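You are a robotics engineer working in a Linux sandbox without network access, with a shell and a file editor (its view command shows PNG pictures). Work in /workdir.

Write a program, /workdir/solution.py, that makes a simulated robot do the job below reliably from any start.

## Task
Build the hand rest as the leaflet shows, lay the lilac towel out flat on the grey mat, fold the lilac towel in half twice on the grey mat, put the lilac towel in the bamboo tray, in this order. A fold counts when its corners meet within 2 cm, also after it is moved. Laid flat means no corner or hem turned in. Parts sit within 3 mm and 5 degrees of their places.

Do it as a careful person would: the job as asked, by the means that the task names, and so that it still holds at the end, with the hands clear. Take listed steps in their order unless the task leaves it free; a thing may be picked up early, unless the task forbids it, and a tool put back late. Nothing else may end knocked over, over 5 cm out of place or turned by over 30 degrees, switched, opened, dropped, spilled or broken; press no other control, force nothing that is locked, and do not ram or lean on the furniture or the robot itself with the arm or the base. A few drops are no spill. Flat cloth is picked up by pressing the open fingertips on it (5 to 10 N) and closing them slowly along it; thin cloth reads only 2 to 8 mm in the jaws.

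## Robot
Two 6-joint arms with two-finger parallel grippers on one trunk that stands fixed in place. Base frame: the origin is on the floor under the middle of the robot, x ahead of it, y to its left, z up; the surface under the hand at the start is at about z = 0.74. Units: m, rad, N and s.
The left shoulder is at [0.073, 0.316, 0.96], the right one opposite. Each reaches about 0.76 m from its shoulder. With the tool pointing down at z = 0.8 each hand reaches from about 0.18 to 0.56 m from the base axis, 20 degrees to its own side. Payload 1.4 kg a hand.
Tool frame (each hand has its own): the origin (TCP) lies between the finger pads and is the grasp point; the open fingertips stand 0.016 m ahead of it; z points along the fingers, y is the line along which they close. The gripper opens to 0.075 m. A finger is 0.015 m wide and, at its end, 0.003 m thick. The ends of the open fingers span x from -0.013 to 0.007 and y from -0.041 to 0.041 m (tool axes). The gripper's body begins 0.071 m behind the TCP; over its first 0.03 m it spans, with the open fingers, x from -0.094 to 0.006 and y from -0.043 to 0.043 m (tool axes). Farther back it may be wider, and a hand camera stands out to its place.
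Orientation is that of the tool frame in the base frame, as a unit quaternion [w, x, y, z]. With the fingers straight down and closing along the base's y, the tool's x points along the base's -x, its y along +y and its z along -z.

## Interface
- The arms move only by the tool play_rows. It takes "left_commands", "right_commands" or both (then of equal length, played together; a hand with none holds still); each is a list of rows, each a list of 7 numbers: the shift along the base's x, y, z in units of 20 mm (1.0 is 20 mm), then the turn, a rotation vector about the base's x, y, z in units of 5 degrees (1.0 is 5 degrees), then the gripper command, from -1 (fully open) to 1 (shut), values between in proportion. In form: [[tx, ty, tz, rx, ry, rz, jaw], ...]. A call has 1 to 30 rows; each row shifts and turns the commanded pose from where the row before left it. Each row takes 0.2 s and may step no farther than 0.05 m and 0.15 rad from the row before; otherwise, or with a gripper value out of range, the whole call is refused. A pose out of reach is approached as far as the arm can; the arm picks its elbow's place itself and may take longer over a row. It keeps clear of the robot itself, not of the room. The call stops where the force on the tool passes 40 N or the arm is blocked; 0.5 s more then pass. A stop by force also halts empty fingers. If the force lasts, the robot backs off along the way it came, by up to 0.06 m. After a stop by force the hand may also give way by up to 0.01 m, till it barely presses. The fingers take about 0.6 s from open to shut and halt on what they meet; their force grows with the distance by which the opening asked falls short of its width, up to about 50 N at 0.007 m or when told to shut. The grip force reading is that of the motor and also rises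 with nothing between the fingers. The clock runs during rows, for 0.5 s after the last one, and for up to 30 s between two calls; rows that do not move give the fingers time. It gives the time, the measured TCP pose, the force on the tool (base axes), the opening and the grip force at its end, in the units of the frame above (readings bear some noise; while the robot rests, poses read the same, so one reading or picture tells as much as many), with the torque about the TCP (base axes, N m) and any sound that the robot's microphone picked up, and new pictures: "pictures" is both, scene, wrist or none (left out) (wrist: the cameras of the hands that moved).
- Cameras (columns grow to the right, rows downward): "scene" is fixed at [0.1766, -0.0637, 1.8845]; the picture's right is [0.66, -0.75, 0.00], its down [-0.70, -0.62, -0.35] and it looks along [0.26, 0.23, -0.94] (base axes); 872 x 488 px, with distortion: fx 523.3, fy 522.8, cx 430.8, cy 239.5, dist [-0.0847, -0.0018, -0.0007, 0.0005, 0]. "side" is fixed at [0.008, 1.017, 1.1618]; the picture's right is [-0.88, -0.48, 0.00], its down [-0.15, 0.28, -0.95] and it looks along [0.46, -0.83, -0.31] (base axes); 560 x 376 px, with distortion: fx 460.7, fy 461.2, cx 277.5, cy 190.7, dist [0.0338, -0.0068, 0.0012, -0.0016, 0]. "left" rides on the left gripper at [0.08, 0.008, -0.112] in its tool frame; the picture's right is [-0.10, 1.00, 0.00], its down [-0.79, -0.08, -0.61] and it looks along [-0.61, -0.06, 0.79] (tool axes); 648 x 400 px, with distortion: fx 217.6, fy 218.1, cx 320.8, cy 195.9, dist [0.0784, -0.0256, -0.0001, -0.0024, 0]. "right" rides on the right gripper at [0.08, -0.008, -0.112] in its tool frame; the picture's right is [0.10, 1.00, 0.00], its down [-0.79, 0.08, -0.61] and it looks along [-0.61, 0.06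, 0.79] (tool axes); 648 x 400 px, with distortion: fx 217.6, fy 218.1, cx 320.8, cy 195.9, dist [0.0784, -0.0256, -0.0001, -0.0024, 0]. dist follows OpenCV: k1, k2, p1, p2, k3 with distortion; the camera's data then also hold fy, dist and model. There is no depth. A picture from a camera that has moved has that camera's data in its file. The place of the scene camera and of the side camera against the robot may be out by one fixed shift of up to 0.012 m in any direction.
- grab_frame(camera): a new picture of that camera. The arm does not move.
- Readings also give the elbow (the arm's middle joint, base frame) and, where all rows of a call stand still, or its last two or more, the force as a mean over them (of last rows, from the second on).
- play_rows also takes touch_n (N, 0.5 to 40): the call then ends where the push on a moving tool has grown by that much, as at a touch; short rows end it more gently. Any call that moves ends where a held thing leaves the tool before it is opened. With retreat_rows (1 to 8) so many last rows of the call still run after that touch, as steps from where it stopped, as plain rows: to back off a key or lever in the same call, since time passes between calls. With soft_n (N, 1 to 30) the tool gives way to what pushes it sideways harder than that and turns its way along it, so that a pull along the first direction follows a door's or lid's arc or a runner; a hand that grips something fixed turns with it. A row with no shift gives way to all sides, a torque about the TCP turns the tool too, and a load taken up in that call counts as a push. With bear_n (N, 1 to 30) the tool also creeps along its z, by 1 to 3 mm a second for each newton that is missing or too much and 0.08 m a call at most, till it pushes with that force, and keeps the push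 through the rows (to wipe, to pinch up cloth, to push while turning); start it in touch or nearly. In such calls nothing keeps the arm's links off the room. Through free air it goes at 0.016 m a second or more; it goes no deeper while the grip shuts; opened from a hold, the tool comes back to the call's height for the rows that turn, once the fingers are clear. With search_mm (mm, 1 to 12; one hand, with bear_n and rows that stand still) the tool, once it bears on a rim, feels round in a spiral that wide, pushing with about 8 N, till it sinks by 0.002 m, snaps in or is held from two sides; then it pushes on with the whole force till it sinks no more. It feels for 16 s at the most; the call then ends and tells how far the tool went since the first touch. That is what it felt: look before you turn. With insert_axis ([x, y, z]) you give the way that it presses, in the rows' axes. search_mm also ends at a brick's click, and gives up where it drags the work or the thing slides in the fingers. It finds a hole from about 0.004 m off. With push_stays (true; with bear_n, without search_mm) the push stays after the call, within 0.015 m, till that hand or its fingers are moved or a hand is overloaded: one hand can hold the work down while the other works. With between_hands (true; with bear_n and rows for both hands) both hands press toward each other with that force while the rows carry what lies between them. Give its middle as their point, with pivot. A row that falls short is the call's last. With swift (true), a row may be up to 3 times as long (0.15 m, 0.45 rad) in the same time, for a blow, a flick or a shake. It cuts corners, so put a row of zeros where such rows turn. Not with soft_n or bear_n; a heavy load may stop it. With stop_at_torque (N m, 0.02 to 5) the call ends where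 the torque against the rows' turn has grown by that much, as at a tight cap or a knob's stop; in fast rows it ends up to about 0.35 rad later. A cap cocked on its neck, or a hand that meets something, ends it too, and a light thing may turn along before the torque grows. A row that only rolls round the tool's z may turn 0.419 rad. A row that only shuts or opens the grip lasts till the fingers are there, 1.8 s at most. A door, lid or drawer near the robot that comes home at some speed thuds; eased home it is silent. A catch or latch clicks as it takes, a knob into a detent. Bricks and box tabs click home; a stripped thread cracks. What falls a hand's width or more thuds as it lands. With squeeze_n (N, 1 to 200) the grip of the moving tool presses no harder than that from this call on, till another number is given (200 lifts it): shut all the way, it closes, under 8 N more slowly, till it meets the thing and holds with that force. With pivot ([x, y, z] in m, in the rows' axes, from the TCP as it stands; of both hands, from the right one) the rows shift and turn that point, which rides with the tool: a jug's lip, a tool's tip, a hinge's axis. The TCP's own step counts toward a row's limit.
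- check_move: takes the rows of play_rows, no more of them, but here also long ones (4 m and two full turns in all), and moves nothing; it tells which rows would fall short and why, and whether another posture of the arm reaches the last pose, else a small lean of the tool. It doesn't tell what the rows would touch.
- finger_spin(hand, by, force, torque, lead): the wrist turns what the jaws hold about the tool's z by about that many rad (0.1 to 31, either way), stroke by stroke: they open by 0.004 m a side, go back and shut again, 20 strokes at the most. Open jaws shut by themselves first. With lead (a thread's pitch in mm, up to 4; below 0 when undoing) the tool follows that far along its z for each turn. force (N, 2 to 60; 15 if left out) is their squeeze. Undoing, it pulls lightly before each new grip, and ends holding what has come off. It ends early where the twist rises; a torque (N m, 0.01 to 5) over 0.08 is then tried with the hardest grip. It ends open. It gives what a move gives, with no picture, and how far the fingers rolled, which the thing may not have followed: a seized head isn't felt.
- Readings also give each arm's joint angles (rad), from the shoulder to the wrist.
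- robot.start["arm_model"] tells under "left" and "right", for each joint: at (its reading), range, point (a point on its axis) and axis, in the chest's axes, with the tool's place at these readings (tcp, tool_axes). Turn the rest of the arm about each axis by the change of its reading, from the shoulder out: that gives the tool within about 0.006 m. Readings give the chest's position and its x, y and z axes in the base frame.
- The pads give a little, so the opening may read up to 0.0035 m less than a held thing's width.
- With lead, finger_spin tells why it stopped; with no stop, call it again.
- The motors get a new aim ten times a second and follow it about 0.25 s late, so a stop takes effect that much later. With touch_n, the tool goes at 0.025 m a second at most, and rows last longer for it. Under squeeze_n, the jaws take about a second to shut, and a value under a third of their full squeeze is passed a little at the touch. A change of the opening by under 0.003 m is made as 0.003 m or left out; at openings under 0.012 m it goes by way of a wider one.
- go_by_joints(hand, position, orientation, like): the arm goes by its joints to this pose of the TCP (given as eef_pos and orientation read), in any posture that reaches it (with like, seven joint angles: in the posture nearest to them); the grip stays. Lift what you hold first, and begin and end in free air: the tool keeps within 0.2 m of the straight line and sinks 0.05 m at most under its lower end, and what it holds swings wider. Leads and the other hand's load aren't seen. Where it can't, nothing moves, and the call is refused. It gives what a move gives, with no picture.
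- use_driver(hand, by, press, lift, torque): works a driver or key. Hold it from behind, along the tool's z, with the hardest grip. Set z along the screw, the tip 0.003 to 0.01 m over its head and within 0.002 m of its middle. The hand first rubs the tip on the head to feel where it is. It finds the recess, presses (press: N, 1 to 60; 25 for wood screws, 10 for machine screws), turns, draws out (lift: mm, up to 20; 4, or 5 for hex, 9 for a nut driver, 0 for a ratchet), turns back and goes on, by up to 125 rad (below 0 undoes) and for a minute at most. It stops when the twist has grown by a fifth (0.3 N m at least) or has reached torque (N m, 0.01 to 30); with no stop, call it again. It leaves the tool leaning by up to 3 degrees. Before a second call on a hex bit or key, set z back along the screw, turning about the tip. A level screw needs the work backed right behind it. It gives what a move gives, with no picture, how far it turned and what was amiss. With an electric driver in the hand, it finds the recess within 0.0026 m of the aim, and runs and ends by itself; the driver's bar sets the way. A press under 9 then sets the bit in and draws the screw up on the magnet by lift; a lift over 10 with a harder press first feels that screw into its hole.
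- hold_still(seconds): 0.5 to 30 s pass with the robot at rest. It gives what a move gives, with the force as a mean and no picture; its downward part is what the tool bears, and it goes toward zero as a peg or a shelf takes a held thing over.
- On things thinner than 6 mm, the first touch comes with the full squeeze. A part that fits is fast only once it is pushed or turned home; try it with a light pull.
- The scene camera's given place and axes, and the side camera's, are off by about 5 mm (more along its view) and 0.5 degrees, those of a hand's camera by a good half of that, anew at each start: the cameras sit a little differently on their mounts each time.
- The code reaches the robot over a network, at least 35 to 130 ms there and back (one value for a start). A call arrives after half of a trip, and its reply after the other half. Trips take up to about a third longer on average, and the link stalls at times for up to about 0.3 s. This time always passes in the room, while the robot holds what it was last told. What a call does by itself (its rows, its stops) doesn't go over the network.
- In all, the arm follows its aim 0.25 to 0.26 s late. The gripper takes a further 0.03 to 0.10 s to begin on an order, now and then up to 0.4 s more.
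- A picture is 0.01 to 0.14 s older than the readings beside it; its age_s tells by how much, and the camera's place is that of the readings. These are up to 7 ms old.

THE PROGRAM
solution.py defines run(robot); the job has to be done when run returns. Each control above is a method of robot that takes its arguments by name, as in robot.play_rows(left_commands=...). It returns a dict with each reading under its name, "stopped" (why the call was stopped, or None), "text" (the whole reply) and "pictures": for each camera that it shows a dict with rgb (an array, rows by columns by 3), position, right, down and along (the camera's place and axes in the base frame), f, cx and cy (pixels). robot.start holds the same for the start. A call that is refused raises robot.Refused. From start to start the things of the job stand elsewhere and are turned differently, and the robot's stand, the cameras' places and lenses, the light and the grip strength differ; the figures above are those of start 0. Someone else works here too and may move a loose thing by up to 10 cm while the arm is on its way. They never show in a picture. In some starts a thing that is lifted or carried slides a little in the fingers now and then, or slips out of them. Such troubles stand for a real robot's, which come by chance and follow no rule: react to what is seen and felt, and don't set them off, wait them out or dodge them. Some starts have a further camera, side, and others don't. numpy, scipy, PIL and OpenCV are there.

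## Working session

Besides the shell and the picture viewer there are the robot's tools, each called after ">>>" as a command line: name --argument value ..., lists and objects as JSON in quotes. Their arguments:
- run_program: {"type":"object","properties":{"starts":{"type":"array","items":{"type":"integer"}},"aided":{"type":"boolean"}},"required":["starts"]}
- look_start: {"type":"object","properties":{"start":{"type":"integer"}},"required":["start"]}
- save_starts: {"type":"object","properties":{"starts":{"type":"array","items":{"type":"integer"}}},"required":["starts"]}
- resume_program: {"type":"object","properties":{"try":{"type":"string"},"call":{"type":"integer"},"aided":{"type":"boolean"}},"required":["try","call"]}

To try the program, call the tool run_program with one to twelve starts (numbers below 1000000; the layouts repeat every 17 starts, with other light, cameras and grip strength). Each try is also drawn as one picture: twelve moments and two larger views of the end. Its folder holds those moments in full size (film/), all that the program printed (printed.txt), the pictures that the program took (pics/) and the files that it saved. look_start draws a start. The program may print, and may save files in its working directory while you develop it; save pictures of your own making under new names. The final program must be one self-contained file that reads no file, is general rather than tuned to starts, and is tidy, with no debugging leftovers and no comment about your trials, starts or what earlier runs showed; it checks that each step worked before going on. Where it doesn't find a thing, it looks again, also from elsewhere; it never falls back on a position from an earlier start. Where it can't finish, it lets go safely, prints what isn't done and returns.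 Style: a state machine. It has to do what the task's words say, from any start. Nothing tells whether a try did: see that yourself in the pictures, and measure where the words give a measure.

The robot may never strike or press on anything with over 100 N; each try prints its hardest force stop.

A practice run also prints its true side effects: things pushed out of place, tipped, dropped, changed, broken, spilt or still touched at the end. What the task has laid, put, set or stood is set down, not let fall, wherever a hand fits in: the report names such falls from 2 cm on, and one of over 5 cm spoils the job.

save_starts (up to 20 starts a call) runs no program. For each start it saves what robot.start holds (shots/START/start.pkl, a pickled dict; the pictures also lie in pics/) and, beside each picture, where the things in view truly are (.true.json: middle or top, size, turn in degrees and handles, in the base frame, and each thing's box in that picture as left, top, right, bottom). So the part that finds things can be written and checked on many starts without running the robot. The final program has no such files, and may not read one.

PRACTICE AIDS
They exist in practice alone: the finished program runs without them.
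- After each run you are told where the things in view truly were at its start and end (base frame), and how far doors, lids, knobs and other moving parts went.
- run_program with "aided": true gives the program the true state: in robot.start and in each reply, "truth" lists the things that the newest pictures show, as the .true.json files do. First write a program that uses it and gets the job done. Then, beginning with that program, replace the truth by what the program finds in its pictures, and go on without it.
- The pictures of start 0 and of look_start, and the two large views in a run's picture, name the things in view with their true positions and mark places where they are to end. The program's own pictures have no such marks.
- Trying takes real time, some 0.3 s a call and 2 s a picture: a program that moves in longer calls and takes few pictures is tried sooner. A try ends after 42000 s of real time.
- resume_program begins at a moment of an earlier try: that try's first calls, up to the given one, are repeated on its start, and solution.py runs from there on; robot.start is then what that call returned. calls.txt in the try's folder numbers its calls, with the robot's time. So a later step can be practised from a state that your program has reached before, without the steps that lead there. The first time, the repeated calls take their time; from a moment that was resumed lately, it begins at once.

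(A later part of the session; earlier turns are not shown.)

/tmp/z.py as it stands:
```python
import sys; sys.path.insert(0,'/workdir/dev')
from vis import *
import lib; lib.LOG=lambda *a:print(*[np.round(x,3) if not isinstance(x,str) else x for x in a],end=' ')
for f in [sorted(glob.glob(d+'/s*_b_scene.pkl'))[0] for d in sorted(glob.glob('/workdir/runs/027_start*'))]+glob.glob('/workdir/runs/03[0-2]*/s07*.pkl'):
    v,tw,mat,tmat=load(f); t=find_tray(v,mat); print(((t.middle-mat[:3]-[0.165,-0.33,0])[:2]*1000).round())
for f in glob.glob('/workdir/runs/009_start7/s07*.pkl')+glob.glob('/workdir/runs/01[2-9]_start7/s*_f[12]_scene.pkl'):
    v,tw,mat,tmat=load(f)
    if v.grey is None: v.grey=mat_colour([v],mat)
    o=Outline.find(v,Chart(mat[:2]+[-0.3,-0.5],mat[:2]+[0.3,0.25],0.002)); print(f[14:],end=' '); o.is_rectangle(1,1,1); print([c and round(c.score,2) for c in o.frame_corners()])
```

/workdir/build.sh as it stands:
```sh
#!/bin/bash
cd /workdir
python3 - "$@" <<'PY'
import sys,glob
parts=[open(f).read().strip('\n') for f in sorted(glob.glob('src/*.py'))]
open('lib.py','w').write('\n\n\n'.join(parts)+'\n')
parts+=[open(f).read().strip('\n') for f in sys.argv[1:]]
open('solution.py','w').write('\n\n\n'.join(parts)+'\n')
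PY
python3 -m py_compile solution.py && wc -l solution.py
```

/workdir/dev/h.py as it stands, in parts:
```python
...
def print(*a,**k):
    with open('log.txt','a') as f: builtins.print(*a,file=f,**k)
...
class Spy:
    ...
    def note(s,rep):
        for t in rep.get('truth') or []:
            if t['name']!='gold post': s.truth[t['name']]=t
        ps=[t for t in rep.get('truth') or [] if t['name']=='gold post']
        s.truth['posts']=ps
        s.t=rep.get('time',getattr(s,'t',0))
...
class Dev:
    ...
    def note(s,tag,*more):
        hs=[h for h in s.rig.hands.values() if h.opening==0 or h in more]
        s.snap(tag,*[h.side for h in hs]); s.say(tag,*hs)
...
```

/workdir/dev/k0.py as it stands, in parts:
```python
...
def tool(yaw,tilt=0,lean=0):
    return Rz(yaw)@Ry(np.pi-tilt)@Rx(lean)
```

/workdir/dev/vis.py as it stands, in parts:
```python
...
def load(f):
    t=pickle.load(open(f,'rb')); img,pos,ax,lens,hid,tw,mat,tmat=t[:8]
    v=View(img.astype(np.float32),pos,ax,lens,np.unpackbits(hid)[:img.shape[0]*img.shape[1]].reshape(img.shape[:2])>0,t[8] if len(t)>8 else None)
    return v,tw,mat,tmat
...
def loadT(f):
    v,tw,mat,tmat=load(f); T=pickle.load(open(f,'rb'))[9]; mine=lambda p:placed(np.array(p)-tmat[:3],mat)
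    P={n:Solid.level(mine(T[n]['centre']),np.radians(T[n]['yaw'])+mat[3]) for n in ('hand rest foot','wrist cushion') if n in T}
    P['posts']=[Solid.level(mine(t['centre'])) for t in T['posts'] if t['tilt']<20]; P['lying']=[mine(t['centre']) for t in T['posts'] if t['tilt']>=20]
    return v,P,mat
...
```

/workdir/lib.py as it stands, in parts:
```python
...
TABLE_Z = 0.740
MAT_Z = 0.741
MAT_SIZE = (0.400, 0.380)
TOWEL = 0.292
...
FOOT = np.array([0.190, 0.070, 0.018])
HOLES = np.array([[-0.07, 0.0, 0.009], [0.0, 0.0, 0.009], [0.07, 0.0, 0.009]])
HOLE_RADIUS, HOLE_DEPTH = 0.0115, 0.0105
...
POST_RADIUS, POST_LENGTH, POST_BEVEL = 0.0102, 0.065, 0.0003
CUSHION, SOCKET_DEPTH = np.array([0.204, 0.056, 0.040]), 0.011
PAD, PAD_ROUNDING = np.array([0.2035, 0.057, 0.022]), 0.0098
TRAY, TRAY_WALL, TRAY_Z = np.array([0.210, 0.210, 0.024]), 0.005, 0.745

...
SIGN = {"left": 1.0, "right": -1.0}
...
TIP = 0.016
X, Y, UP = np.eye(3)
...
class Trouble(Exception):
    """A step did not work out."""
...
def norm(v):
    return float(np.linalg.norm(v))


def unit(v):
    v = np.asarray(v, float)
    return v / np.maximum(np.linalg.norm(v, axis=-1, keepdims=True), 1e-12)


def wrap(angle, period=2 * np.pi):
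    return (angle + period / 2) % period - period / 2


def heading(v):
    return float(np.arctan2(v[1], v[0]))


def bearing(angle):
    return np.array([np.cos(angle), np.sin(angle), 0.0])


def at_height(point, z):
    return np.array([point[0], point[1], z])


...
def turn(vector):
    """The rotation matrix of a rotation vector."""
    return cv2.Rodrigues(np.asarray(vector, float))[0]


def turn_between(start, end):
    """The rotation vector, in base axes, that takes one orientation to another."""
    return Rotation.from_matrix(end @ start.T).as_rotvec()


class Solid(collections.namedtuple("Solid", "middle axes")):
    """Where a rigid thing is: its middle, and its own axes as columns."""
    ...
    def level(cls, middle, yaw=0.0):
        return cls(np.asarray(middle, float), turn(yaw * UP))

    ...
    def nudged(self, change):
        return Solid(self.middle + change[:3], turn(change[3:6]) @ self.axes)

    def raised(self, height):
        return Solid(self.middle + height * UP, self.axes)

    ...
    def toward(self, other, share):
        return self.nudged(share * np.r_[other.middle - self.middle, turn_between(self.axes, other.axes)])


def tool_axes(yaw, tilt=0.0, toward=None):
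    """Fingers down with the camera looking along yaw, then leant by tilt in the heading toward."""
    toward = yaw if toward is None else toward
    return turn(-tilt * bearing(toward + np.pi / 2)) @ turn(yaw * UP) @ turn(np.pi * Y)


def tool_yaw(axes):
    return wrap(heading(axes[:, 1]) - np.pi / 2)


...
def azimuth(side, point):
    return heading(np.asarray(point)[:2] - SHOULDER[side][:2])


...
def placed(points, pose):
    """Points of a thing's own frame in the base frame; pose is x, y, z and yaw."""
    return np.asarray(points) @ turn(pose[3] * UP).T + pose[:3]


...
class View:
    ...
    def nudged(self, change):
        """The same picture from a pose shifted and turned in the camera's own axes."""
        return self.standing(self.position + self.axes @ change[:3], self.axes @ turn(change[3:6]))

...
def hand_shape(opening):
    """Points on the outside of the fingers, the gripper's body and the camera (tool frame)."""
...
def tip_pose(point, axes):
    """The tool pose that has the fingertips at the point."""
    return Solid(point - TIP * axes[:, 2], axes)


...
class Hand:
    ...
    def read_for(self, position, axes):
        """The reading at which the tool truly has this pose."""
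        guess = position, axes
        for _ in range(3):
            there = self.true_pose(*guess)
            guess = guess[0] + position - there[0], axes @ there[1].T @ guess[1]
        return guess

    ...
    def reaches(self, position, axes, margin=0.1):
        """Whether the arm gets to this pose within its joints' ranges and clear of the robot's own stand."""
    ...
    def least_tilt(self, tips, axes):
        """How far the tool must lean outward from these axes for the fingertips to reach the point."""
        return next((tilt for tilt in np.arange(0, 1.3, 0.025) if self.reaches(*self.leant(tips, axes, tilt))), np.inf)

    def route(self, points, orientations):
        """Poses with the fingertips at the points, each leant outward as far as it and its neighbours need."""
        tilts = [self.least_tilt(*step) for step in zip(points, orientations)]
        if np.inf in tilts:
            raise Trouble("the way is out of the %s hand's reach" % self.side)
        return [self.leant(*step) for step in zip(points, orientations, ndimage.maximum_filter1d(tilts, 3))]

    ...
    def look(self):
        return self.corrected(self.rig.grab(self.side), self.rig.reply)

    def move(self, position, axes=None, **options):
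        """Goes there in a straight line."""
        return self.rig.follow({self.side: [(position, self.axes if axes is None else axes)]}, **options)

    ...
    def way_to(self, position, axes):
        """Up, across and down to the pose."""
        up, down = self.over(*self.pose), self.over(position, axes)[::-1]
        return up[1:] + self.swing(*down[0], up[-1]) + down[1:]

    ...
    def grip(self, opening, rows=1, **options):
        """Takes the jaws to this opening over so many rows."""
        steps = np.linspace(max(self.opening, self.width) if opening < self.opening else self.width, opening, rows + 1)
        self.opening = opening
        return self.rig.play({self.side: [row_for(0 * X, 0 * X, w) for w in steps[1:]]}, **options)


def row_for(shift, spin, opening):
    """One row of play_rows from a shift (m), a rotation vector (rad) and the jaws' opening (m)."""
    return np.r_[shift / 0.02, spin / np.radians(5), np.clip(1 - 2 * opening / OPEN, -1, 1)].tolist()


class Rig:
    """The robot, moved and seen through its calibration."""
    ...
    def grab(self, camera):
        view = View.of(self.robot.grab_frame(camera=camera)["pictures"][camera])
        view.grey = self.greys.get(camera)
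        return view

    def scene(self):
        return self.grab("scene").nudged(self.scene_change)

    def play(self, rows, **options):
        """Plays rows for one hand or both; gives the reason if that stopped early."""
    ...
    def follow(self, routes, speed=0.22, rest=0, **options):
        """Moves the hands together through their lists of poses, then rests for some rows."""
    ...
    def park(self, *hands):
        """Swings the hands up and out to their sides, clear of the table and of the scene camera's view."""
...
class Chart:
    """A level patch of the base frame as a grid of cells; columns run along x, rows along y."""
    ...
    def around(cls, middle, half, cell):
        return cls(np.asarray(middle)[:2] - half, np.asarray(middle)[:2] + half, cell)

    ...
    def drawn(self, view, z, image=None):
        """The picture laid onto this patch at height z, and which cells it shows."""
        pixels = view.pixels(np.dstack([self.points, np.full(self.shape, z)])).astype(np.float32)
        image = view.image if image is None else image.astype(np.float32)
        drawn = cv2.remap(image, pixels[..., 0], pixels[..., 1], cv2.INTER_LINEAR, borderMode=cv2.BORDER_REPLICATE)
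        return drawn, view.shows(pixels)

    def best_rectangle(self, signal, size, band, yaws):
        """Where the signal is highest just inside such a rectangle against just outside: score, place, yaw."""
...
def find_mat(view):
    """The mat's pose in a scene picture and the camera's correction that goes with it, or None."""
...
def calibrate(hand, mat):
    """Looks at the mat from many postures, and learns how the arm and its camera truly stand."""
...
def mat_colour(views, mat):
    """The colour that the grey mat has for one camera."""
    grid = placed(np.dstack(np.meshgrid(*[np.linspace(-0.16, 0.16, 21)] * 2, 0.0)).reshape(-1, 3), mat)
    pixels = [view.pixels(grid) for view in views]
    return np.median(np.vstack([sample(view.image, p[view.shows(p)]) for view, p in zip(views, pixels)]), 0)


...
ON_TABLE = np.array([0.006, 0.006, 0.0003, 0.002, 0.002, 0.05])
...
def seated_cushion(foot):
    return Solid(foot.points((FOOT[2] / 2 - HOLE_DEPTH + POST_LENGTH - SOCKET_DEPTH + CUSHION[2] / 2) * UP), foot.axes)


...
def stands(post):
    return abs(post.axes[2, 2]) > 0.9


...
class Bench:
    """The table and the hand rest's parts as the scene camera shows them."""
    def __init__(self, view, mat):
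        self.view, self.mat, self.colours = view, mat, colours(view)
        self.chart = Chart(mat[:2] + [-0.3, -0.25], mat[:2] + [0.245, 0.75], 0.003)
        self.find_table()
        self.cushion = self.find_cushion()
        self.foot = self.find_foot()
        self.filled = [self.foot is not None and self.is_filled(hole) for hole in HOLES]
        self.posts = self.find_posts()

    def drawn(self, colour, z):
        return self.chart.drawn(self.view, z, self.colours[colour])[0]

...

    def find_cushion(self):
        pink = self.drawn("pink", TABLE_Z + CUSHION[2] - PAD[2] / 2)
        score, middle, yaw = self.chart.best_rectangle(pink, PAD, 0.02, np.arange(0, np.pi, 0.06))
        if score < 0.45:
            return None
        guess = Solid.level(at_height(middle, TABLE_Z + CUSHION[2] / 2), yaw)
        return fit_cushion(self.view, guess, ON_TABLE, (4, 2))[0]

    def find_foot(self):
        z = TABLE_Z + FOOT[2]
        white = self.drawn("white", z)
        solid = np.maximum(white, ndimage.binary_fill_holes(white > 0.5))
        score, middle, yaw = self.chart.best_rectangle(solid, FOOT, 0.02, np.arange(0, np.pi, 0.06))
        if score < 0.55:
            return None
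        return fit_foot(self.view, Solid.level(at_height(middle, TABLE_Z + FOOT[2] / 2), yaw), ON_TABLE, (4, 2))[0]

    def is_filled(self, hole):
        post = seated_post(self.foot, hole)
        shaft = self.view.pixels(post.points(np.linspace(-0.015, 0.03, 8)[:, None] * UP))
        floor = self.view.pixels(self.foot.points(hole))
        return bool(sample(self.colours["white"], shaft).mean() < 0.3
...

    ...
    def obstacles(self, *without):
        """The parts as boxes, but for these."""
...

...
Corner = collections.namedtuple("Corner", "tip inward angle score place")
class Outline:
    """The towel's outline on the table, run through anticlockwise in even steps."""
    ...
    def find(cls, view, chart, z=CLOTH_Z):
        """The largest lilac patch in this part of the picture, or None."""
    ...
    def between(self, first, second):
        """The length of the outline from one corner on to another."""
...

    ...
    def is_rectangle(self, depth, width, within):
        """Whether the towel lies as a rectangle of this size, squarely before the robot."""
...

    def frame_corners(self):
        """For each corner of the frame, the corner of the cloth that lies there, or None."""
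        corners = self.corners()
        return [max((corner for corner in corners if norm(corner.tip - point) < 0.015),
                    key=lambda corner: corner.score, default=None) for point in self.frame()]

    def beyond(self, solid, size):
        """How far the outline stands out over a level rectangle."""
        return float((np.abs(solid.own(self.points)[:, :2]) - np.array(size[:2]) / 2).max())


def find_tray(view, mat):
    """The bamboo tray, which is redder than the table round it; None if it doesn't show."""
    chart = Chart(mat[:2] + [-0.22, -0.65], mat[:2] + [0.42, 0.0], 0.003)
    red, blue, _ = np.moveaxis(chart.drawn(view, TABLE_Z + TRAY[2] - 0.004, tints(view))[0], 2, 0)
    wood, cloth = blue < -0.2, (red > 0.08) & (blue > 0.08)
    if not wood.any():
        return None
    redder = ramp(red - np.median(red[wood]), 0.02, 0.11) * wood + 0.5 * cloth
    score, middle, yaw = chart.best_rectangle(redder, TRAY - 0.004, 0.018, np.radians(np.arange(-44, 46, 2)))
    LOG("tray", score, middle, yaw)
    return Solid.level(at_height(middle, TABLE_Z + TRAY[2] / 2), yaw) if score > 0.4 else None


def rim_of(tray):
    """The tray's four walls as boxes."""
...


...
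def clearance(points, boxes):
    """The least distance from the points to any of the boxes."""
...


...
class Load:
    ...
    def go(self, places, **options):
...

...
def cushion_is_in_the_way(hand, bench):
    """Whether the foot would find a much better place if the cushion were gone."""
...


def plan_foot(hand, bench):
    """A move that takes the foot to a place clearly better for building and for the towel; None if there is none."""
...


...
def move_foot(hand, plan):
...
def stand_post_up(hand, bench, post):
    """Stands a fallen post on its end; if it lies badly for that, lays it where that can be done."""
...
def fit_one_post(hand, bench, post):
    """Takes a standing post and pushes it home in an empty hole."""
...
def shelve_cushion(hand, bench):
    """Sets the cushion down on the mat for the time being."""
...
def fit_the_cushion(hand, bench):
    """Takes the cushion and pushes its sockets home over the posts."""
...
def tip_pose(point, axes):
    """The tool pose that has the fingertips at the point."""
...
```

```bash
cd /workdir && sed -i 's/redder = ramp(red - np.median(red\[wood\]), 0.02, 0.11) \* wood + 0.5 \* cloth/redder = np.where(wood, ramp(red - np.median(red[wood]), 0.015, 0.085), 0.25 * ~on_mat)/; s/    wood, cloth = blue < -0.2, (red > 0.08) \& (blue > 0.08)/    wood, on_mat = blue < -0.2, chart.under(flat_outline(MAT_SIZE, mat, 0.02)[0])/; s/TRAY\[2\] \/ 2), yaw) if score > 0.4 else None/TRAY[2] \/ 2), yaw) if score > 0.35 else None/' src/50_towel_sight.py
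cat > src/60_towel.py <<'E'
# ---------------------------------------------------------------------------------------------
# Pinching cloth
# ---------------------------------------------------------------------------------------------

# The inner fingertip stands on the cloth at the point; the outer one begins a width away, lower by the step.
Pinch = collections.namedtuple("Pinch", "cost hand point inward width step yaw tilt")

PINCH_DEPTHS = (0.024, 0.030, 0.036)
PRESS = 7.0


def pinch_pose(pinch, opening, height=0.0):
    lean = turn(np.arcsin(min(0.74, pinch.step / (opening + 0.003))) * np.cross(pinch.inward, UP))
    return tip_pose(pinch.point + height * UP - lean @ pinch.inward * opening / 2,
                    lean @ tool_axes(pinch.yaw, pinch.tilt))


def shut_to(pinch):
    """The opening down to which the fingers slide along the table before they grip."""
    return 0.005 + 0.6 * pinch.step


def plan_pinch(hand, edge, boxes, depth=PINCH_DEPTHS[0], step=0.002, askew=0.6, cost=lambda pinch: 0.0):
    """The best way to stand one finger so deep inside an edge or corner and the other just outside, or None."""
    point, width = at_height(edge.tip + depth * edge.inward, MAT_Z + step), depth + 0.008
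    radial, pinches = azimuth(hand.side, point), []
    for half, off in itertools.product((-1, 1), np.linspace(-askew, askew, 1 + 2 * round(askew / 0.075))):
        inward = turn(off * UP) @ edge.inward
        roll = wrap(heading(inward) + half * np.pi / 2 - radial)
        for tilt in np.arange(0, 0.7, 0.05) if abs(roll) < 1.95 else []:
            pinch = Pinch(tilt + 1.5 * abs(off) + 0.05 * abs(roll), hand, point, inward, width, step, radial + roll, tilt)
            poses = [pinch_pose(pinch, *at) for at in ((width, 0.0), (shut_to(pinch), 0.0), (width, 0.05))]
            if all(hand.reaches(*pose) for pose in poses):
                if all(clearance(pose.points(hand_shape(width)), boxes) > 0.006 for pose in poses):
                    pinches.append(pinch._replace(cost=pinch.cost + cost(pinch)))
                break
    return min(pinches, key=lambda pinch: pinch.cost, default=None)


def stand_over(rig, pinches):
    """Takes the open hands to where their cameras look down on the places of these pinches."""
    routes = {}
    for pinch in pinches:
        hand = pinch.hand
        hand.opening = pinch.width
        pose = hand.route([pinch.point + 0.1 * UP], [tool_axes(pinch.yaw)])[0]
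        on_mat = norm((hand.fingertips - pinch.point)[:2]) < 0.2
        routes[hand.side] = [pose] if on_mat else hand.way_to(*pose)
    if rig.follow(routes):
        raise Trouble("a hand did not get over the towel")


def pinch_up(rig, pinches):
    """Presses the inner fingertips on the cloth, slides the outer ones slowly up to them, grips and lifts a little."""
    for pinch in pinches:
        pinch.hand.opening = pinch.width
    if rig.follow({p.hand.side: [pinch_pose(p, p.width, 0.045), pinch_pose(p, p.width, 0.02)] for p in pinches}):
        raise Trouble("a hand did not get down to the towel")
    for pinch in pinches:
        pinch.hand.move(*pinch_pose(pinch, pinch.width, MAT_Z + pinch.step - 0.014 - pinch.point[2]), touch_n=4)
    rig.play({p.hand.side: [row_for(0 * X, 0 * X, p.width)] * 2 for p in pinches}, bear_n=PRESS, squeeze_n=200)
    rows = {}
    for pinch in pinches:
        openings = shut_to(pinch) + (pinch.width - shut_to(pinch)) * np.linspace(1, 0, 11) ** 1.4
        poses = [pinch.hand.read_for(*pinch_pose(pinch, opening)) for opening in openings]
        rows[pinch.hand.side] = [row_for(after[0] - before[0], turn_between(before[1], after[1]), opening)
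                                 for before, after, opening in zip(poses, poses[1:], openings[1:])]
        pinch.hand.opening = 0.0
    rig.play(rows, bear_n=PRESS)
    rig.play({p.hand.side: [row_for(0 * X, 0 * X, 0.0)] * 2 for p in pinches})
    rig.follow({p.hand.side: [p.hand.pose.raised(0.015)] for p in pinches}, speed=0.05)
    rig.note("pinched")


def carry(rig, ways, speed=0.15):
    """Moves the fingertips of each hand through its points, with its orientations there, and checks the hold."""
    stopped = rig.follow({hand.side: hand.route(*way) for hand, way in ways.items()}, speed=speed)
    if not all(hand.holds for hand in ways):
        raise Trouble("the towel slipped out of the fingers")
    if stopped and any(norm(hand.fingertips - way[0][-1]) > 0.025 for hand, way in ways.items()):
        raise Trouble("a hand with the towel was stopped on its way")


def let_go(rig, outward, sweep=0.018):
    """Opens the outer fingers, and draws the hands away along their outward directions and up."""
    for hand in outward:
        hand.opening = 0.028
    rig.play({hand.side: [row_for(0.004 * away, 0 * X, opening) for opening in (0.012, 0.02, 0.028)]
              for hand, away in outward.items()})
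    rig.follow({hand.side: hand.route([hand.fingertips + sweep * away + rise * UP for rise in (0.004, 0.04, 0.09)],
                                      [hand.axes] * 3) for hand, away in outward.items()}, speed=0.12)


def put_cloth_down(rig):
    """Lowers whatever cloth the hands still hold to the table, and lets go."""
    for hand in rig.hands.values():
        if hand.holds:
            point = hand.fingertips
            with contextlib.suppress(Trouble):
                way = np.linspace(point, at_height(point - [max(0.0, point[2] - 0.85) / 2, 0, 0], MAT_Z + 0.035), 4)
                rig.follow({hand.side: hand.route(way[1:], [hand.axes] * 3)}, speed=0.12)
        if hand.opening == 0.0:
            hand.grip(0.04, rows=3)


def close_look(hand, corners):
    """The corners as the hand's own camera sees them from above."""
    view, seen = hand.look(), []
    for corner in corners:
        outline = Outline.find(view, Chart.around(corner.tip, 0.075, 0.001))
        near = [found for found in (outline.corners(0.035) if outline else [])
                if norm(found.tip - corner.tip) < 0.03 and found.inward @ corner.inward > 0.5]
        if not near:
            raise Trouble("a corner of the towel is not where it was")
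        seen.append(max(near, key=lambda found: found.score * np.exp(-norm(found.tip - corner.tip) / 0.02)))
        LOG("look", hand.side, seen[-1].tip, seen[-1].tip - corner.tip, seen[-1].score)
    return seen


def plan_corners(corners, boxes, depth=PINCH_DEPTHS[0], earlier=None):
    """A pinch for each hand's corner that keeps it off the other hand and near its earlier yaw; None if none."""
    def cost(pinch):
        camera = pinch.point - 0.11 * bearing(pinch.yaw)
        crowding = sum(5 * max(0.0, 0.22 - norm((camera - corner.tip)[:2]))
                       for hand, corner in corners.items() if hand is not pinch.hand)
        return crowding + (2.0 * (abs(wrap(pinch.yaw - earlier[pinch.hand].yaw)) > 0.9) if earlier else 0.0)

    pinches = {hand: plan_pinch(hand, corner, boxes, depth, cost=cost) for hand, corner in corners.items()}
    return None if None in pinches.values() else pinches


def take_corners(rig, corners, boxes):
    """Pinches each hand's corner by its tip, a little deeper each time that it misses; gives the pinches."""
    corners, pinches = dict(corners), plan_corners(corners, boxes)
    for depth in PINCH_DEPTHS if pinches else []:
        free = [hand for hand in corners if not hand.holds]
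        stand_over(rig, [pinches[hand] for hand in free])
        for hand in free:
            corners[hand], = close_look(hand, [corners[hand]])
        closer = plan_corners(corners, boxes, depth, pinches)
        if closer is None:
            break
        pinches.update({hand: closer[hand] for hand in free})
        pinch_up(rig, [pinches[hand] for hand in free])
        if all(hand.holds for hand in corners):
            return pinches
    raise Trouble("a corner of the towel could not be pinched")


def upright(hand, points, yaws):
    """The points, and orientations with the fingers down at these yaws or as near as the wrist can roll."""
    radial = np.array([azimuth(hand.side, point) for point in points])
    return points, [tool_axes(yaw) for yaw in np.clip(yaws, radial - 1.8, radial + 1.8)]


def arch(start, end, rise, count=12):
    """Points from one place over to another, without the first."""
    angles = np.linspace(0, np.pi, count)[1:, None]
    return start + (0.5 - 0.5 * np.cos(angles)) * (end - start) + rise * np.sin(angles) * UP


def hem_yaw(pinch, hem, goal_hem, goal_inward):
    """The yaw that has the pinched corner lying untwisted when its hem and inside point the new ways."""
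    tab = bearing(pinch.yaw) * np.sign(bearing(pinch.yaw) @ hem)
    goal_tab = np.cross(UP, goal_inward) * np.sign(np.cross(UP, goal_inward) @ goal_hem)
    return (pinch.yaw + wrap(heading(goal_hem) - heading(hem))
            + wrap(heading(goal_tab) - heading(goal_hem)) - wrap(heading(tab) - heading(hem)))
E
cat > src/65_towel_steps.py <<'E'
# ---------------------------------------------------------------------------------------------
# Spreading, folding and putting away
# ---------------------------------------------------------------------------------------------

# The towel's outline when flat, folded once and folded twice: depth, width, and how far it may be off.
FLAT, HALF, QUARTER = (0.296, 0.296, 0.014), (0.151, 0.302, 0.016), (0.151, 0.160, 0.020)
# The inner layer of the second fold has the shorter way round; the first fold is skewed to share that out.
SKEW = 0.009
STACK = 0.021


def spread_middle(mat):
    """Where on the mat the flat towel is best reached by both hands."""
    return placed([-0.035, np.clip(-0.02 - mat[1], -0.022, 0.022), 0.0], mat)


def hem_pairs(rig, towel, boxes):
    """Pairs of corners that seem to have one hem between them, one for each hand, with a score."""
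    for first, second in itertools.permutations(towel.corners(), 2):
        score = first.score * second.score * np.exp(-((towel.between(first, second) - 0.28) / 0.05) ** 2)
        right, left = sorted((first, second), key=lambda corner: corner.tip[1])
        across, corners = left.tip - right.tip, {rig.left: left, rig.right: right}
        if score > 0.01 and norm(across) > 0.16 and across[1] > 0.3 * norm(across):
            pinches = plan_corners(corners, boxes)
            if pinches:
                yield score / (1 + sum(pinch.cost for pinch in pinches.values()) / 2), corners


def hang_and_lay(rig, corners, boxes, middle):
    """Lifts the towel by two corners till it hangs free, and lays it down toward the robot round the middle."""
    pinches = take_corners(rig, corners, boxes)
    left, right = rig.left.fingertips, rig.right.fingertips
    start = np.r_[(left + right) / 2 + 0.04 * UP, heading(left - right), norm(left - right)]
    span, near = TOWEL - 0.028, middle[0] - TOWEL / 2 + 0.014
    top = np.array([near + TOWEL + 0.06, middle[1], MAT_Z + TOWEL + 0.025, np.pi / 2, span])
    low = np.array([near + 0.03, middle[1], MAT_Z + 0.03, np.pi / 2, span])
    rise = np.linspace(start, top, 8)
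    rise[:, 2] = start[2] + (top[2] - start[2]) * np.sin(np.linspace(0, np.pi / 2, 8))
    way = np.vstack([rise, np.linspace(top, low, 9)[1:], low - [0.03, 0, 0.025, 0, 0]])
    up, down, outward = {}, {}, {}
    for hand, pinch in pinches.items():
        sign = SIGN[hand.side]
        points = np.array([step[:3] + sign * step[4] / 2 * bearing(step[3]) for step in way])
        outward[hand] = unit(sign * Y - X)
        last = hem_yaw(pinch, sign * unit(right - left), -sign * Y, -outward[hand])
        hanging = last + sign * np.pi / 4
        yaws = np.r_[np.linspace(pinch.yaw, hanging, 8), np.linspace(hanging, last, 9)]
        yaws = sign * np.minimum(sign * yaws, max(0.7, sign * pinch.yaw))
        up[hand], down[hand] = upright(hand, points[:8], yaws[:8]), upright(hand, points[8:], yaws[8:])
    carry(rig, up, speed=0.18)
    rig.note("hang")
    carry(rig, down)
    rig.note("laid")
    let_go(rig, outward)


def drag_goal(hand, towel, edge, middle, boxes):
    """Where to pull a place on the towel's edge so that the rest comes to lie round the middle."""
    direction = unit(at_height(middle - towel.middle - 0.08 * edge.inward, 0.0))
    for distance in np.arange(0.19, -0.2, -0.015):
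        goal = at_height(middle + distance * direction, MAT_Z)
        axes = tool_axes(azimuth(hand.side, goal))
        if hand.least_tilt(goal, axes) < 0.75 and clearance(goal[None] + 0.02 * UP, boxes) > 0.07:
            return goal
    return middle


def drags(rig, towel, middle, boxes):
    """Corners that a hand can pull across the table, with a score and the goal; the leading ones score most."""
    for corner, hand in itertools.product(towel.corners(), rig.hands.values()):
        pinch = plan_pinch(hand, corner, boxes)
        if pinch:
            goal = drag_goal(hand, towel, corner, middle, boxes)
            leading = 0.6 + 0.4 * unit(corner.tip - towel.middle) @ unit(goal - towel.middle)
            yield corner.score * leading * min(1.0, norm(goal - corner.tip) / 0.3 + 0.3) / (1 + pinch.cost), hand, corner, goal


def drag(rig, pinch, goal, middle):
    """Pulls the pinched cloth across the table to the goal, so that the rest trails behind it and opens.

    Where the goal is too near for that, the towel is first lifted high and taken back."""
    hand = pinch.hand
    start, steps = hand.fingertips, np.linspace(0, 1, 9)[:, None]
    back = at_height(middle - 0.08 * unit(goal - middle), MAT_Z + 0.34)
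    if norm(goal - start) < 0.2:
        points = np.vstack([np.linspace(start, back, 5)[1:], np.linspace(back, goal + 0.03 * UP, 6)[1:]])
    else:
        points = start + steps * (goal - start) + (0.03 + 0.04 * np.sin(np.pi * steps)) * UP
    points = np.vstack([points, goal + 0.006 * UP])
    swing = wrap(heading(points[-4] - goal) - heading(pinch.inward))
    way = upright(hand, points, pinch.yaw + swing * np.minimum(1, np.linspace(0, 2, len(points))))
    carry(rig, {hand: way})
    rig.note("dragged")
    let_go(rig, {hand: turn((tool_yaw(way[1][-1]) - pinch.yaw) * UP) @ -pinch.inward})


def plan_ridge(rig, towel, middle, boxes, avoid):
    """A pinch with both fingers on the cloth, for when no corner can be had; None if there is none."""
    pinches = []
    for point, hand in itertools.product(towel.points[::25], rig.hands.values()):
        spot = point + 0.045 * unit(towel.middle - point)
        across = bearing(azimuth(hand.side, spot) + np.pi / 2)
        pinch = plan_pinch(hand, Corner(spot, across, 0.0, 0.0, 0), boxes, 0.02, 0.0, 0.0)
        if pinch:
            cost = pinch.cost + 2 * norm(spot - middle) + sum(norm(spot - other) < 0.07 for other in avoid)
            pinches.append(pinch._replace(cost=cost, point=pinch.point + 0.025 * UP, width=0.04))
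    return min(pinches, key=lambda pinch: pinch.cost, default=None)


def fold_once(rig, towel, boxes):
    """Folds the far hem onto the near one, with a hand at each corner."""
    near_right, far_right, far_left, near_left = towel.frame_corners()
    targets = {rig.left: near_left, rig.right: near_right}
    stand_over(rig, [Pinch(0.0, hand, corner.tip + 0.03 * X, X, 0.032, 0.0, SIGN[hand.side] * 0.6, 0.0)
                     for hand, corner in targets.items()])
    targets = {hand: close_look(hand, [corner])[0] for hand, corner in targets.items()}
    across = unit(targets[rig.left].tip - targets[rig.right].tip)
    ways, outward = {}, {}
    for hand, pinch in take_corners(rig, {rig.left: far_left, rig.right: far_right}, boxes).items():
        hem = -SIGN[hand.side] * across
        inward = unit(hem + np.cross(across, UP))
        end = targets[hand].tip + 0.014 * inward + 0.014 * np.cross(across, UP) + SKEW * across
        points = arch(hand.fingertips, at_height(end, MAT_Z + 0.012), 0.11)
        ways[hand] = upright(hand, points, np.linspace(pinch.yaw, hem_yaw(pinch, hem, hem, inward), len(points)))
        outward[hand] = -inward
    carry(rig, ways, speed=0.12)
    rig.note("folded")
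    let_go(rig, outward)


def edge_between(first, second):
    """The middle of the edge from one corner anticlockwise to the next."""
    return Corner((first.tip + second.tip) / 2, np.cross(UP, unit(second.tip - first.tip)), np.pi, 1.0, 0)


def look_at_edge(hand, first, second):
    """The middle of the edge between two corners as the hand's own camera sees it."""
    edge = edge_between(first, second)
    stand_over(hand.rig, [Pinch(0.0, hand, edge.tip + 0.02 * (edge.inward + UP), X, 0.03, 0.0, 0.0, 0.0)])
    return edge_between(*close_look(hand, [first, second]))


def fold_again(rig, towel, boxes):
    """Folds the right edge of the doubled towel onto its left edge, with one hand at the middle of that edge."""
    near_right, far_right, far_left, near_left = towel.frame_corners()
    target = edge_between(far_left, near_left)

    def plan(hand, edge):
        return plan_pinch(hand, edge, boxes, 0.021, 0.005, 0.0, lambda pinch: 2 * abs(wrap(pinch.yaw)))

    def cost(hand):
        pinch = plan(hand, edge_between(near_right, far_right))
        return pinch.cost + 1.5 * hand.least_tilt(target.tip + 0.03 * (target.inward + UP), tool_axes(0.0)) if pinch else np.inf

    hand = min(rig.hands.values(), key=cost)
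    target = look_at_edge(hand, far_left, near_left)
    pinch = plan(hand, look_at_edge(hand, near_right, far_right))
    if pinch is None:
        raise Trouble("the doubled towel's edge is out of reach")
    pinch_up(rig, [pinch])
    if not hand.holds:
        raise Trouble("the doubled towel's edge could not be pinched")
    points = arch(hand.fingertips - 0.01 * UP, at_height(target.tip + 0.028 * target.inward, MAT_Z + 0.02), 0.09)
    carry(rig, {hand: (points, [tool_axes(pinch.yaw, pinch.tilt * share) for share in np.linspace(1, 0, len(points))])},
          speed=0.12)
    rig.note("folded")
    let_go(rig, {hand: -target.inward}, 0.01)


def peeled(tool, inward, level):
    """Fingertip points and orientations that lift the folded towel by the edge in this tool till it hangs free."""
    length, tips = TOWEL / 2 - 0.021, tool.points(TIP * UP)
    angles = np.linspace(0, np.pi / 2, 7)[:, None]
    points = tips + length * (inward * (1 - np.cos(angles) + np.sin(angles)) / 2 + UP * np.sin(angles))
    orientations = [tool.toward(Solid(tips, level), share).axes for share in np.linspace(0, 1, 7)]
    return np.vstack([points, points[-1] + 0.045 * UP]), orientations + [level]


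def put_in_tray(rig, towel, tray, mat, boxes):
    """Scoops the folded towel up by its closed edge, which holds all four layers, and lays it in the tray."""
    hand = rig.right
    near_right, far_right = towel.frame_corners()[:2]

    def lying(pinch, tray):
        """The pinch as it is to be when the towel lies in the tray."""
        spin = wrap(tray.yaw - heading(pinch.inward) + np.pi / 2, np.pi / 2)
        inward = turn(spin * UP) @ pinch.inward
        return pinch._replace(point=at_height(tray.middle - 0.04 * inward, TRAY_Z + 0.028), inward=inward,
                              yaw=pinch.yaw + spin)

    pinch = plan_pinch(hand, look_at_edge(hand, near_right, far_right), boxes, 0.035, STACK, 0.0,
                       lambda pinch: 2 * abs(wrap(pinch.yaw)))
    if pinch is None:
        raise Trouble("the folded towel's edge is out of reach")
    while pinch.tilt < 0.6 and not hand.reaches(*pinch_pose(lying(pinch, tray), shut_to(pinch))):
        pinch = pinch._replace(tilt=pinch.tilt + 0.05)
    pinch_up(rig, [pinch])
    if not hand.holds:
        raise Trouble("the folded towel could not be pinched")
    points, orientations = peeled(hand.pose.raised(-0.01), pinch.inward, tool_axes(pinch.yaw, pinch.tilt))
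    carry(rig, {hand: (points[1:], orientations[1:])}, speed=0.12)
    for _ in range(4):
        end = lying(pinch, tray)
        points, orientations = peeled(pinch_pose(end, shut_to(end)), end.inward, tool_axes(end.yaw, end.tilt))
        carry(rig, {hand: (np.linspace(hand.fingertips, points[-1], 4)[1:], [orientations[-1]] * 3)})
        aimed, tray = tray, find_tray(rig.scene(), mat) or tray
        if norm(tray.middle - aimed.middle) < 0.015:
            break
    rig.note("over")
    carry(rig, {hand: (points[-2::-1], orientations[-2::-1])}, speed=0.1)
    rig.note("down")
    let_go(rig, {hand: -end.inward}, 0.01)
E
cat > src/90_job.py <<'E'
# ---------------------------------------------------------------------------------------------
# The job
# ---------------------------------------------------------------------------------------------

class Job:
    """The state machine: each state is a method that does one step and gives the next state.

    After every step, and after every trouble, a survey finds out from a new picture how things stand."""

    MOST_TRIES = {"find_the_mat": 4, "calibrate_arms": 3, "survey_parts": 32, "survey_towel": 40, "spread_towel": 22}
    GOALS = ("build the hand rest", "lay the towel out flat", "fold the towel once", "fold the towel again",
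             "put the towel in the tray")

    def __init__(self, robot):
        self.robot, self.rig = robot, Rig(robot)
        self.tries, self.done = collections.Counter(), 0
        self.mat = self.bench = self.plan = self.towel = self.tray = None
        self.uncalibrated, self.cushion_pressed = list(self.rig.hands.values()), False
        self.folds, self.tried_places = 0, []

    def run(self):
        state = self.find_the_mat
        while state:
            name = state.__name__
            self.tries[name] += 1
            if self.tries[name] > self.MOST_TRIES.get(name, 12):
                break
            try:
                state = self.step(state)
            except (Trouble, self.robot.Refused) as trouble:
                print("%s: %s" % (name.replace("_", " "), trouble))
                state = self.recover
        if state:
            self.let_go_safely()
            print("Not done: " + ", ".join(self.GOALS[self.done:]))

    def step(self, state):
        return state()

    def let_go_safely(self):
        with contextlib.suppress(Trouble, self.robot.Refused):
            put_cloth_down(self.rig)
            self.rig.park()

    def recover(self):
        self.tries["recover"] = 0
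        self.let_go_safely()
        if self.uncalibrated:
            return self.calibrate_arms if self.mat is not None else self.find_the_mat
        return self.survey_towel if self.done else self.survey_parts

    # Getting ready

    def find_the_mat(self):
        self.rig.park()
        view = self.rig.grab("scene")
        found = find_mat(view)
        if found is None:
            raise Trouble("the mat does not show")
        self.mat, self.rig.scene_change = found
        self.rig.greys["scene"] = mat_colour([view.nudged(self.rig.scene_change)], self.mat)
        return self.calibrate_arms

    def calibrate_arms(self):
        self.uncalibrated = [hand for hand in self.uncalibrated if not calibrate(hand, self.mat)]
        if self.uncalibrated and self.tries["calibrate_arms"] < self.MOST_TRIES["calibrate_arms"]:
            return self.calibrate_arms
        self.uncalibrated = []
        return self.survey_parts

    # The hand rest

    def survey_parts(self):
        hand = self.rig.left
        self.rig.park()
        self.bench = bench = Bench(self.rig.scene(), self.mat)
        if bench.topped and self.cushion_pressed:
            self.done = 1
            return self.survey_towel
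        self.cushion_pressed = False
        if bench.foot is None or bench.cushion is None or not (bench.posts or all(bench.filled)):
            raise Trouble("not all parts of the hand rest show")
        if bench.topped:
            return self.move_cushion_aside
        if not any(bench.filled) and self.tries["move_cushion_aside"] + self.tries["place_foot"] < 5:
            if cushion_is_in_the_way(hand, bench):
                return self.move_cushion_aside
            self.plan = plan_foot(hand, bench)
            if self.plan:
                return self.place_foot
        if all(bench.filled):
            return self.fit_cushion
        return self.fit_post if stands(self.next_post) else self.stand_post

    @property
    def next_post(self):
        """The loose post nearest to the foot, but rather one that has not been tried where it is."""
        return min(self.bench.posts, key=lambda post: norm(post.middle - self.bench.foot.middle)
                   + sum(norm(post.middle - place) < 0.015 for place in self.tried_places) // 2)

    def move_cushion_aside(self):
        shelve_cushion(self.rig.left, self.bench)
        return self.survey_parts

    def place_foot(self):
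        move_foot(self.rig.left, self.plan)
        return self.survey_parts

    def stand_post(self):
        post = self.next_post
        self.tried_places.append(post.middle)
        stand_post_up(self.rig.left, self.bench, post)
        return self.survey_parts

    def fit_post(self):
        post = self.next_post
        self.tried_places.append(post.middle)
        fit_one_post(self.rig.left, self.bench, post)
        return self.survey_parts

    def fit_cushion(self):
        fit_the_cushion(self.rig.left, self.bench)
        self.cushion_pressed, self.tried_places = True, []
        return self.survey_parts

    # The towel

    @property
    def boxes(self):
        return self.bench.obstacles() + (rim_of(self.tray) if self.tray else [])

    def survey_towel(self):
        self.rig.park()
        view = self.rig.scene()
        self.tray = find_tray(view, self.mat) or self.tray
        self.towel = towel = Outline.find(view, Chart(self.mat[:2] + [-0.32, -0.65], self.mat[:2] + [0.42, 0.35], 0.002))
        if towel is None or self.tray is None:
            raise Trouble("the towel or the tray does not show")
        if self.folds == 2 and norm((towel.middle - self.tray.middle)[:2]) < 0.05:
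            return self.check_tray
        on_mat = towel.beyond(Solid.level(self.mat[:3], self.mat[3]), MAT_SIZE) < 0.004
        for folds, shape, state in ((2, QUARTER, self.put_away), (1, HALF, self.second_fold), (0, FLAT, self.first_fold)):
            if folds <= self.folds and on_mat and towel.is_rectangle(*shape):
                self.folds, self.done = folds, 2 + folds
                return state
        self.folds, self.done = 0, 1
        return self.spread_towel

    def freshness(self, *corners):
        """Less for corners at places where the towel was tried before and has stayed."""
        return 0.3 ** sum(norm(corner.tip - place) < 0.012 for corner in corners for place in self.tried_places)

    def spread_towel(self):
        rig, towel, boxes, middle = self.rig, self.towel, self.boxes, spread_middle(self.mat)
        score, corners = max(((score * self.freshness(*corners.values()), corners)
                              for score, corners in hem_pairs(rig, towel, boxes)), key=lambda pair: pair[0],
                             default=(0.0, None))
        LOG("pair", score, *[c.tip for c in (corners or {}).values()])
        if score > 0.04:
            self.tried_places += [corner.tip for corner in corners.values()]
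            hang_and_lay(rig, corners, boxes, middle)
            return self.survey_towel
        score, hand, corner, goal = max(((score * self.freshness(corner), hand, corner, goal)
                                         for score, hand, corner, goal in drags(rig, towel, middle, boxes)),
                                        key=lambda choice: choice[0], default=(0.0, None, None, None))
        if score > 0.01:
            LOG("drag", score, hand.side, corner.tip, goal)
            self.tried_places.append(corner.tip)
            drag(rig, take_corners(rig, {hand: corner}, boxes)[hand], goal, middle)
            return self.survey_towel
        pinch = plan_ridge(rig, towel, middle, boxes, self.tried_places)
        if pinch is None:
            raise Trouble("the towel is out of reach")
        LOG("ridge", pinch.hand.side, pinch.point)
        self.tried_places.append(pinch.point)
        stand_over(rig, [pinch])
        pinch_up(rig, [pinch])
        edge = Corner(pinch.point, unit(towel.middle - pinch.point), 0.0, 0.0, 0)
        drag(rig, pinch, drag_goal(pinch.hand, towel, edge, middle, boxes), middle)
        return self.survey_towel

    def first_fold(self):
        fold_once(self.rig, self.towel, self.boxes)
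        self.folds = 1
        return self.survey_towel

    def second_fold(self):
        fold_again(self.rig, self.towel, self.boxes)
        self.folds = 2
        return self.survey_towel

    def put_away(self):
        put_in_tray(self.rig, self.towel, self.tray, self.mat, self.boxes)
        return self.survey_towel

    def check_tray(self):
        self.towel.is_rectangle(*QUARTER)
        LOG("beyond", self.towel.beyond(self.tray, TRAY))
        return None


def run(robot):
    Job(robot).run()
E
python3 - <<'E'
import re
s=open('/workdir/src/45_parts_sight.py').read()
a=s.index('    def find_cushion(self):'); b=s.index('    def find_foot(self):')
s=s[:a]+'''    def find_cushion(self):
        """The cushion, on the table or up on the posts; its size in the picture tells which."""
        fits = []
        for z in TABLE_Z + CUSHION[2] / 2, TABLE_Z + REST_HEIGHT - CUSHION[2] / 2:
            pink = self.drawn("pink", z + (CUSHION[2] - PAD[2]) / 2)
            score, middle, yaw = self.chart.best_rectangle(pink, PAD, 0.02, np.arange(0, np.pi, 0.06))
            if score > 0.45:
                fits.append(fit_cushion(self.view, Solid.level(at_height(middle, z), yaw), ON_TABLE, (4, 2)))
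        LOG("cushion fits", *[float(f[1]) for f in fits])
        return max(fits, key=lambda fit: fit[1], default=[None])[0]

'''+s[b:]
s=s.replace('''        self.foot = self.find_foot()
        self.filled = [self.foot is not None and self.is_filled(hole) for hole in HOLES]
''','''        self.topped = self.cushion is not None and self.cushion.middle[2] > TABLE_Z + CUSHION[2]
        self.foot = Solid(at_height(self.cushion.middle, TABLE_Z + FOOT[2] / 2), self.cushion.axes) if self.topped \\
            else self.find_foot()
        self.filled = [self.topped or self.foot is not None and self.is_filled(hole) for hole in HOLES]
''')
s=s.replace('(FOOT[2] / 2 - HOLE_DEPTH + POST_LENGTH - SOCKET_DEPTH + CUSHION[2] / 2) * UP','(REST_HEIGHT - FOOT[2] / 2 - CUSHION[2] / 2) * UP')
open('/workdir/src/45_parts_sight.py','w').write(s)
s=open('/workdir/src/00_head.py').read()
s=s.replace('TRAY, TRAY_WALL','REST_HEIGHT = FOOT[2] - HOLE_DEPTH + POST_LENGTH - SOCKET_DEPTH + CUSHION[2]\nTRAY, TRAY_WALL')
open('/workdir/src/00_head.py','w').write(s)
s=open('/workdir/src/50_towel_sight.py').read()
a=s.index('    def frame_corners'); b=s.index('    def beyond')
s=s[:a]+'''    def frame_corners(self):
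        frame = self.frame()
        return [Corner(point, unit(unit(before - point) + unit(after - point)), np.pi / 2, 1.0, 0)
                for before, point, after in zip(np.roll(frame, 1, 0), frame, np.roll(frame, -1, 0))]

'''+s[b:]
open('/workdir/src/50_towel_sight.py','w').write(s)
E
./build.sh; cat > /tmp/z3.py <<'E'
import sys; sys.path.insert(0,'/workdir/dev')
from vis import *
import lib; out=[]; lib.LOG=lambda *a:out.append(a[1:])
for d in sorted(glob.glob('/workdir/runs/027_start*')):
    fs=sorted(glob.glob(d+'/s*_b_scene.pkl')); r=[]
    for f in [fs[0],fs[-1]]+glob.glob(d+'/s*_end_scene.pkl'):
        v,tw,mat,tmat=load(f); b=Bench(v,mat); r.append((np.round(out[-1],2).tolist(),int(b.topped)))
    v,P,mat=loadT(f)
    print(d[-8:],r,((b.cushion.middle-P['wrist cushion'].middle)*1000).round())
E
python3 /tmp/z3.py; python3 /tmp/z.py | head -15 | awk '{printf "%s %s %s | ", $2,$(NF-1),$NF}'
```

```text
2201 solution.py
7_start0 [([0.95, 0.93], 0), ([1.0, 0.93], 0), ([0.5, 1.0], 1)] [-1. -1.  1.]
7_start1 [([1.0, 0.93], 0), ([1.0, 0.93], 0)] [-0. -1.  0.]
_start10 [([1.0, 0.93], 0), ([1.0, 0.93], 0), ([0.93, 1.0], 1)] [-0. -0.  1.]
_start11 [([1.0, 0.93], 0), ([1.0, 0.93], 0), ([0.5, 1.0], 1)] [-1. -2.  1.]
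_start13 [([1.0, 0.93], 0), ([1.0, 0.93], 0), ([0.87, 1.0], 1)] [-1. -1.  1.]
_start14 [([1.0, 0.91], 0), ([1.0, 0.92], 0), ([0.74, 0.93], 1)] [-1.  2.  1.]
_start16 [([1.0, 0.93], 0), ([1.0, 0.93], 0), ([0.93, 1.0], 1)] [-1. -1.  0.]
7_start2 [([0.93, 0.93], 0), ([0.93, 0.93], 0), ([0.66, 1.0], 1)] [-1.  0.  1.]
7_start4 [([1.0, 0.93], 0), ([1.0, 0.93], 0), ([0.74, 1.0], 1)] [ 2. -0.  1.]
7_start6 [([1.0, 0.93], 0), ([1.0, 0.93], 0)] [-1. -1.  0.]
7_start7 [([0.93, 0.92], 0), ([0.93, 0.92], 0), ([0.87, 1.0], 1)] [-0.  0.  0.]
7_start9 [([0.99, 0.93], 0), ([1.0, 0.93], 0), ([0.81, 1.0], 1)] [-1.  1.  1.]
0.605 [2. 1.] | 0.705 [-1. 1.] | 0.57 [2. 1.] | 0.579 [2. 1.] | 0.495 [5. 1.] | 0.587 [2. 1.] | 0.62 [-4. 1.] | 0.545 [2. 1.] | 0.523 [5. 1.] | 0.493 [-1. -5.] | 0.548 [-1. -2.] | 0.53 [5. 1.] | 0.508 [-1. 10.] | 0.467 [-1. -2.] | 0.438 [-1. -5.] | 
```

```bash
cd /workdir && python3 - <<'E'
s=open('/workdir/src/45_parts_sight.py').read()
a=s.index('    def find_cushion(self):'); b=s.index('    def find_foot(self):')
s=s[:a]+'''    def find_cushion(self):
        """The cushion, on the table or up on the posts; its size in the picture tells which."""
        levels = TABLE_Z + np.array([0.0, REST_HEIGHT - CUSHION[2]]) + CUSHION[2] / 2
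        pink = self.drawn("pink", levels.mean() + (CUSHION[2] - PAD[2]) / 2)
        score, middle, yaw = self.chart.best_rectangle(pink, PAD, 0.02, np.arange(0, np.pi, 0.06))
        if score < 0.45:
            return None
        guess = Solid.level(at_height(middle, levels.mean()), yaw)
        free = fit_cushion(self.view, guess, [0.05, 0.05, 0.1, 0.002, 0.002, 0.05], (4, 3, 2))[0]
        LOG("cushion height", free.middle[2])
        ray, level = free.middle - self.view.position, levels[np.abs(levels - free.middle[2]).argmin()]
        guess = Solid.level(free.middle + ray * (level - free.middle[2]) / ray[2], free.yaw)
        return fit_cushion(self.view, guess, ON_TABLE, (4, 2))[0]

'''+s[b:]
open('/workdir/src/45_parts_sight.py','w').write(s)
E
./build.sh; sed -i 's/np.round(out\[-1\],2)/np.round(out[-1],3)/' /tmp/z3.py; python3 /tmp/z3.py
```

```text
2204 solution.py
7_start0 [([0.815], 1), ([0.809], 1), ([0.833], 1)] [-1. -1.  1.]
7_start1 [([0.8], 1), ([0.8], 1)] [-12. -40.  61.]
_start10 [([0.787], 0), ([0.788], 0), ([0.831], 1)] [-0. -1.  1.]
_start11 [([0.8], 1), ([0.812], 1), ([0.828], 1)] [-1. -2.  1.]
_start13 [([0.785], 0), ([0.798], 1), ([0.826], 1)] [-1. -1.  1.]
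_start14 [([0.783], 0), ([0.782], 0), ([0.835], 1)] [-0. -2.  1.]
_start16 [([0.785], 0), ([0.792], 1), ([0.8], 1)] [-1. -1.  0.]
7_start2 [([0.783], 0), ([0.783], 0), ([0.824], 1)] [-1.  0.  1.]
7_start4 [([0.788], 0), ([0.788], 0), ([0.829], 1)] [ 2. -0.  1.]
7_start6 [([0.788], 0), ([0.791], 0)] [-1. -1.  0.]
7_start7 [([0.784], 0), ([0.786], 0), ([0.821], 1)] [-0.  0.  0.]
7_start9 [([0.783], 0), ([0.781], 0), ([0.827], 1)] [-1.  1.  1.]
```

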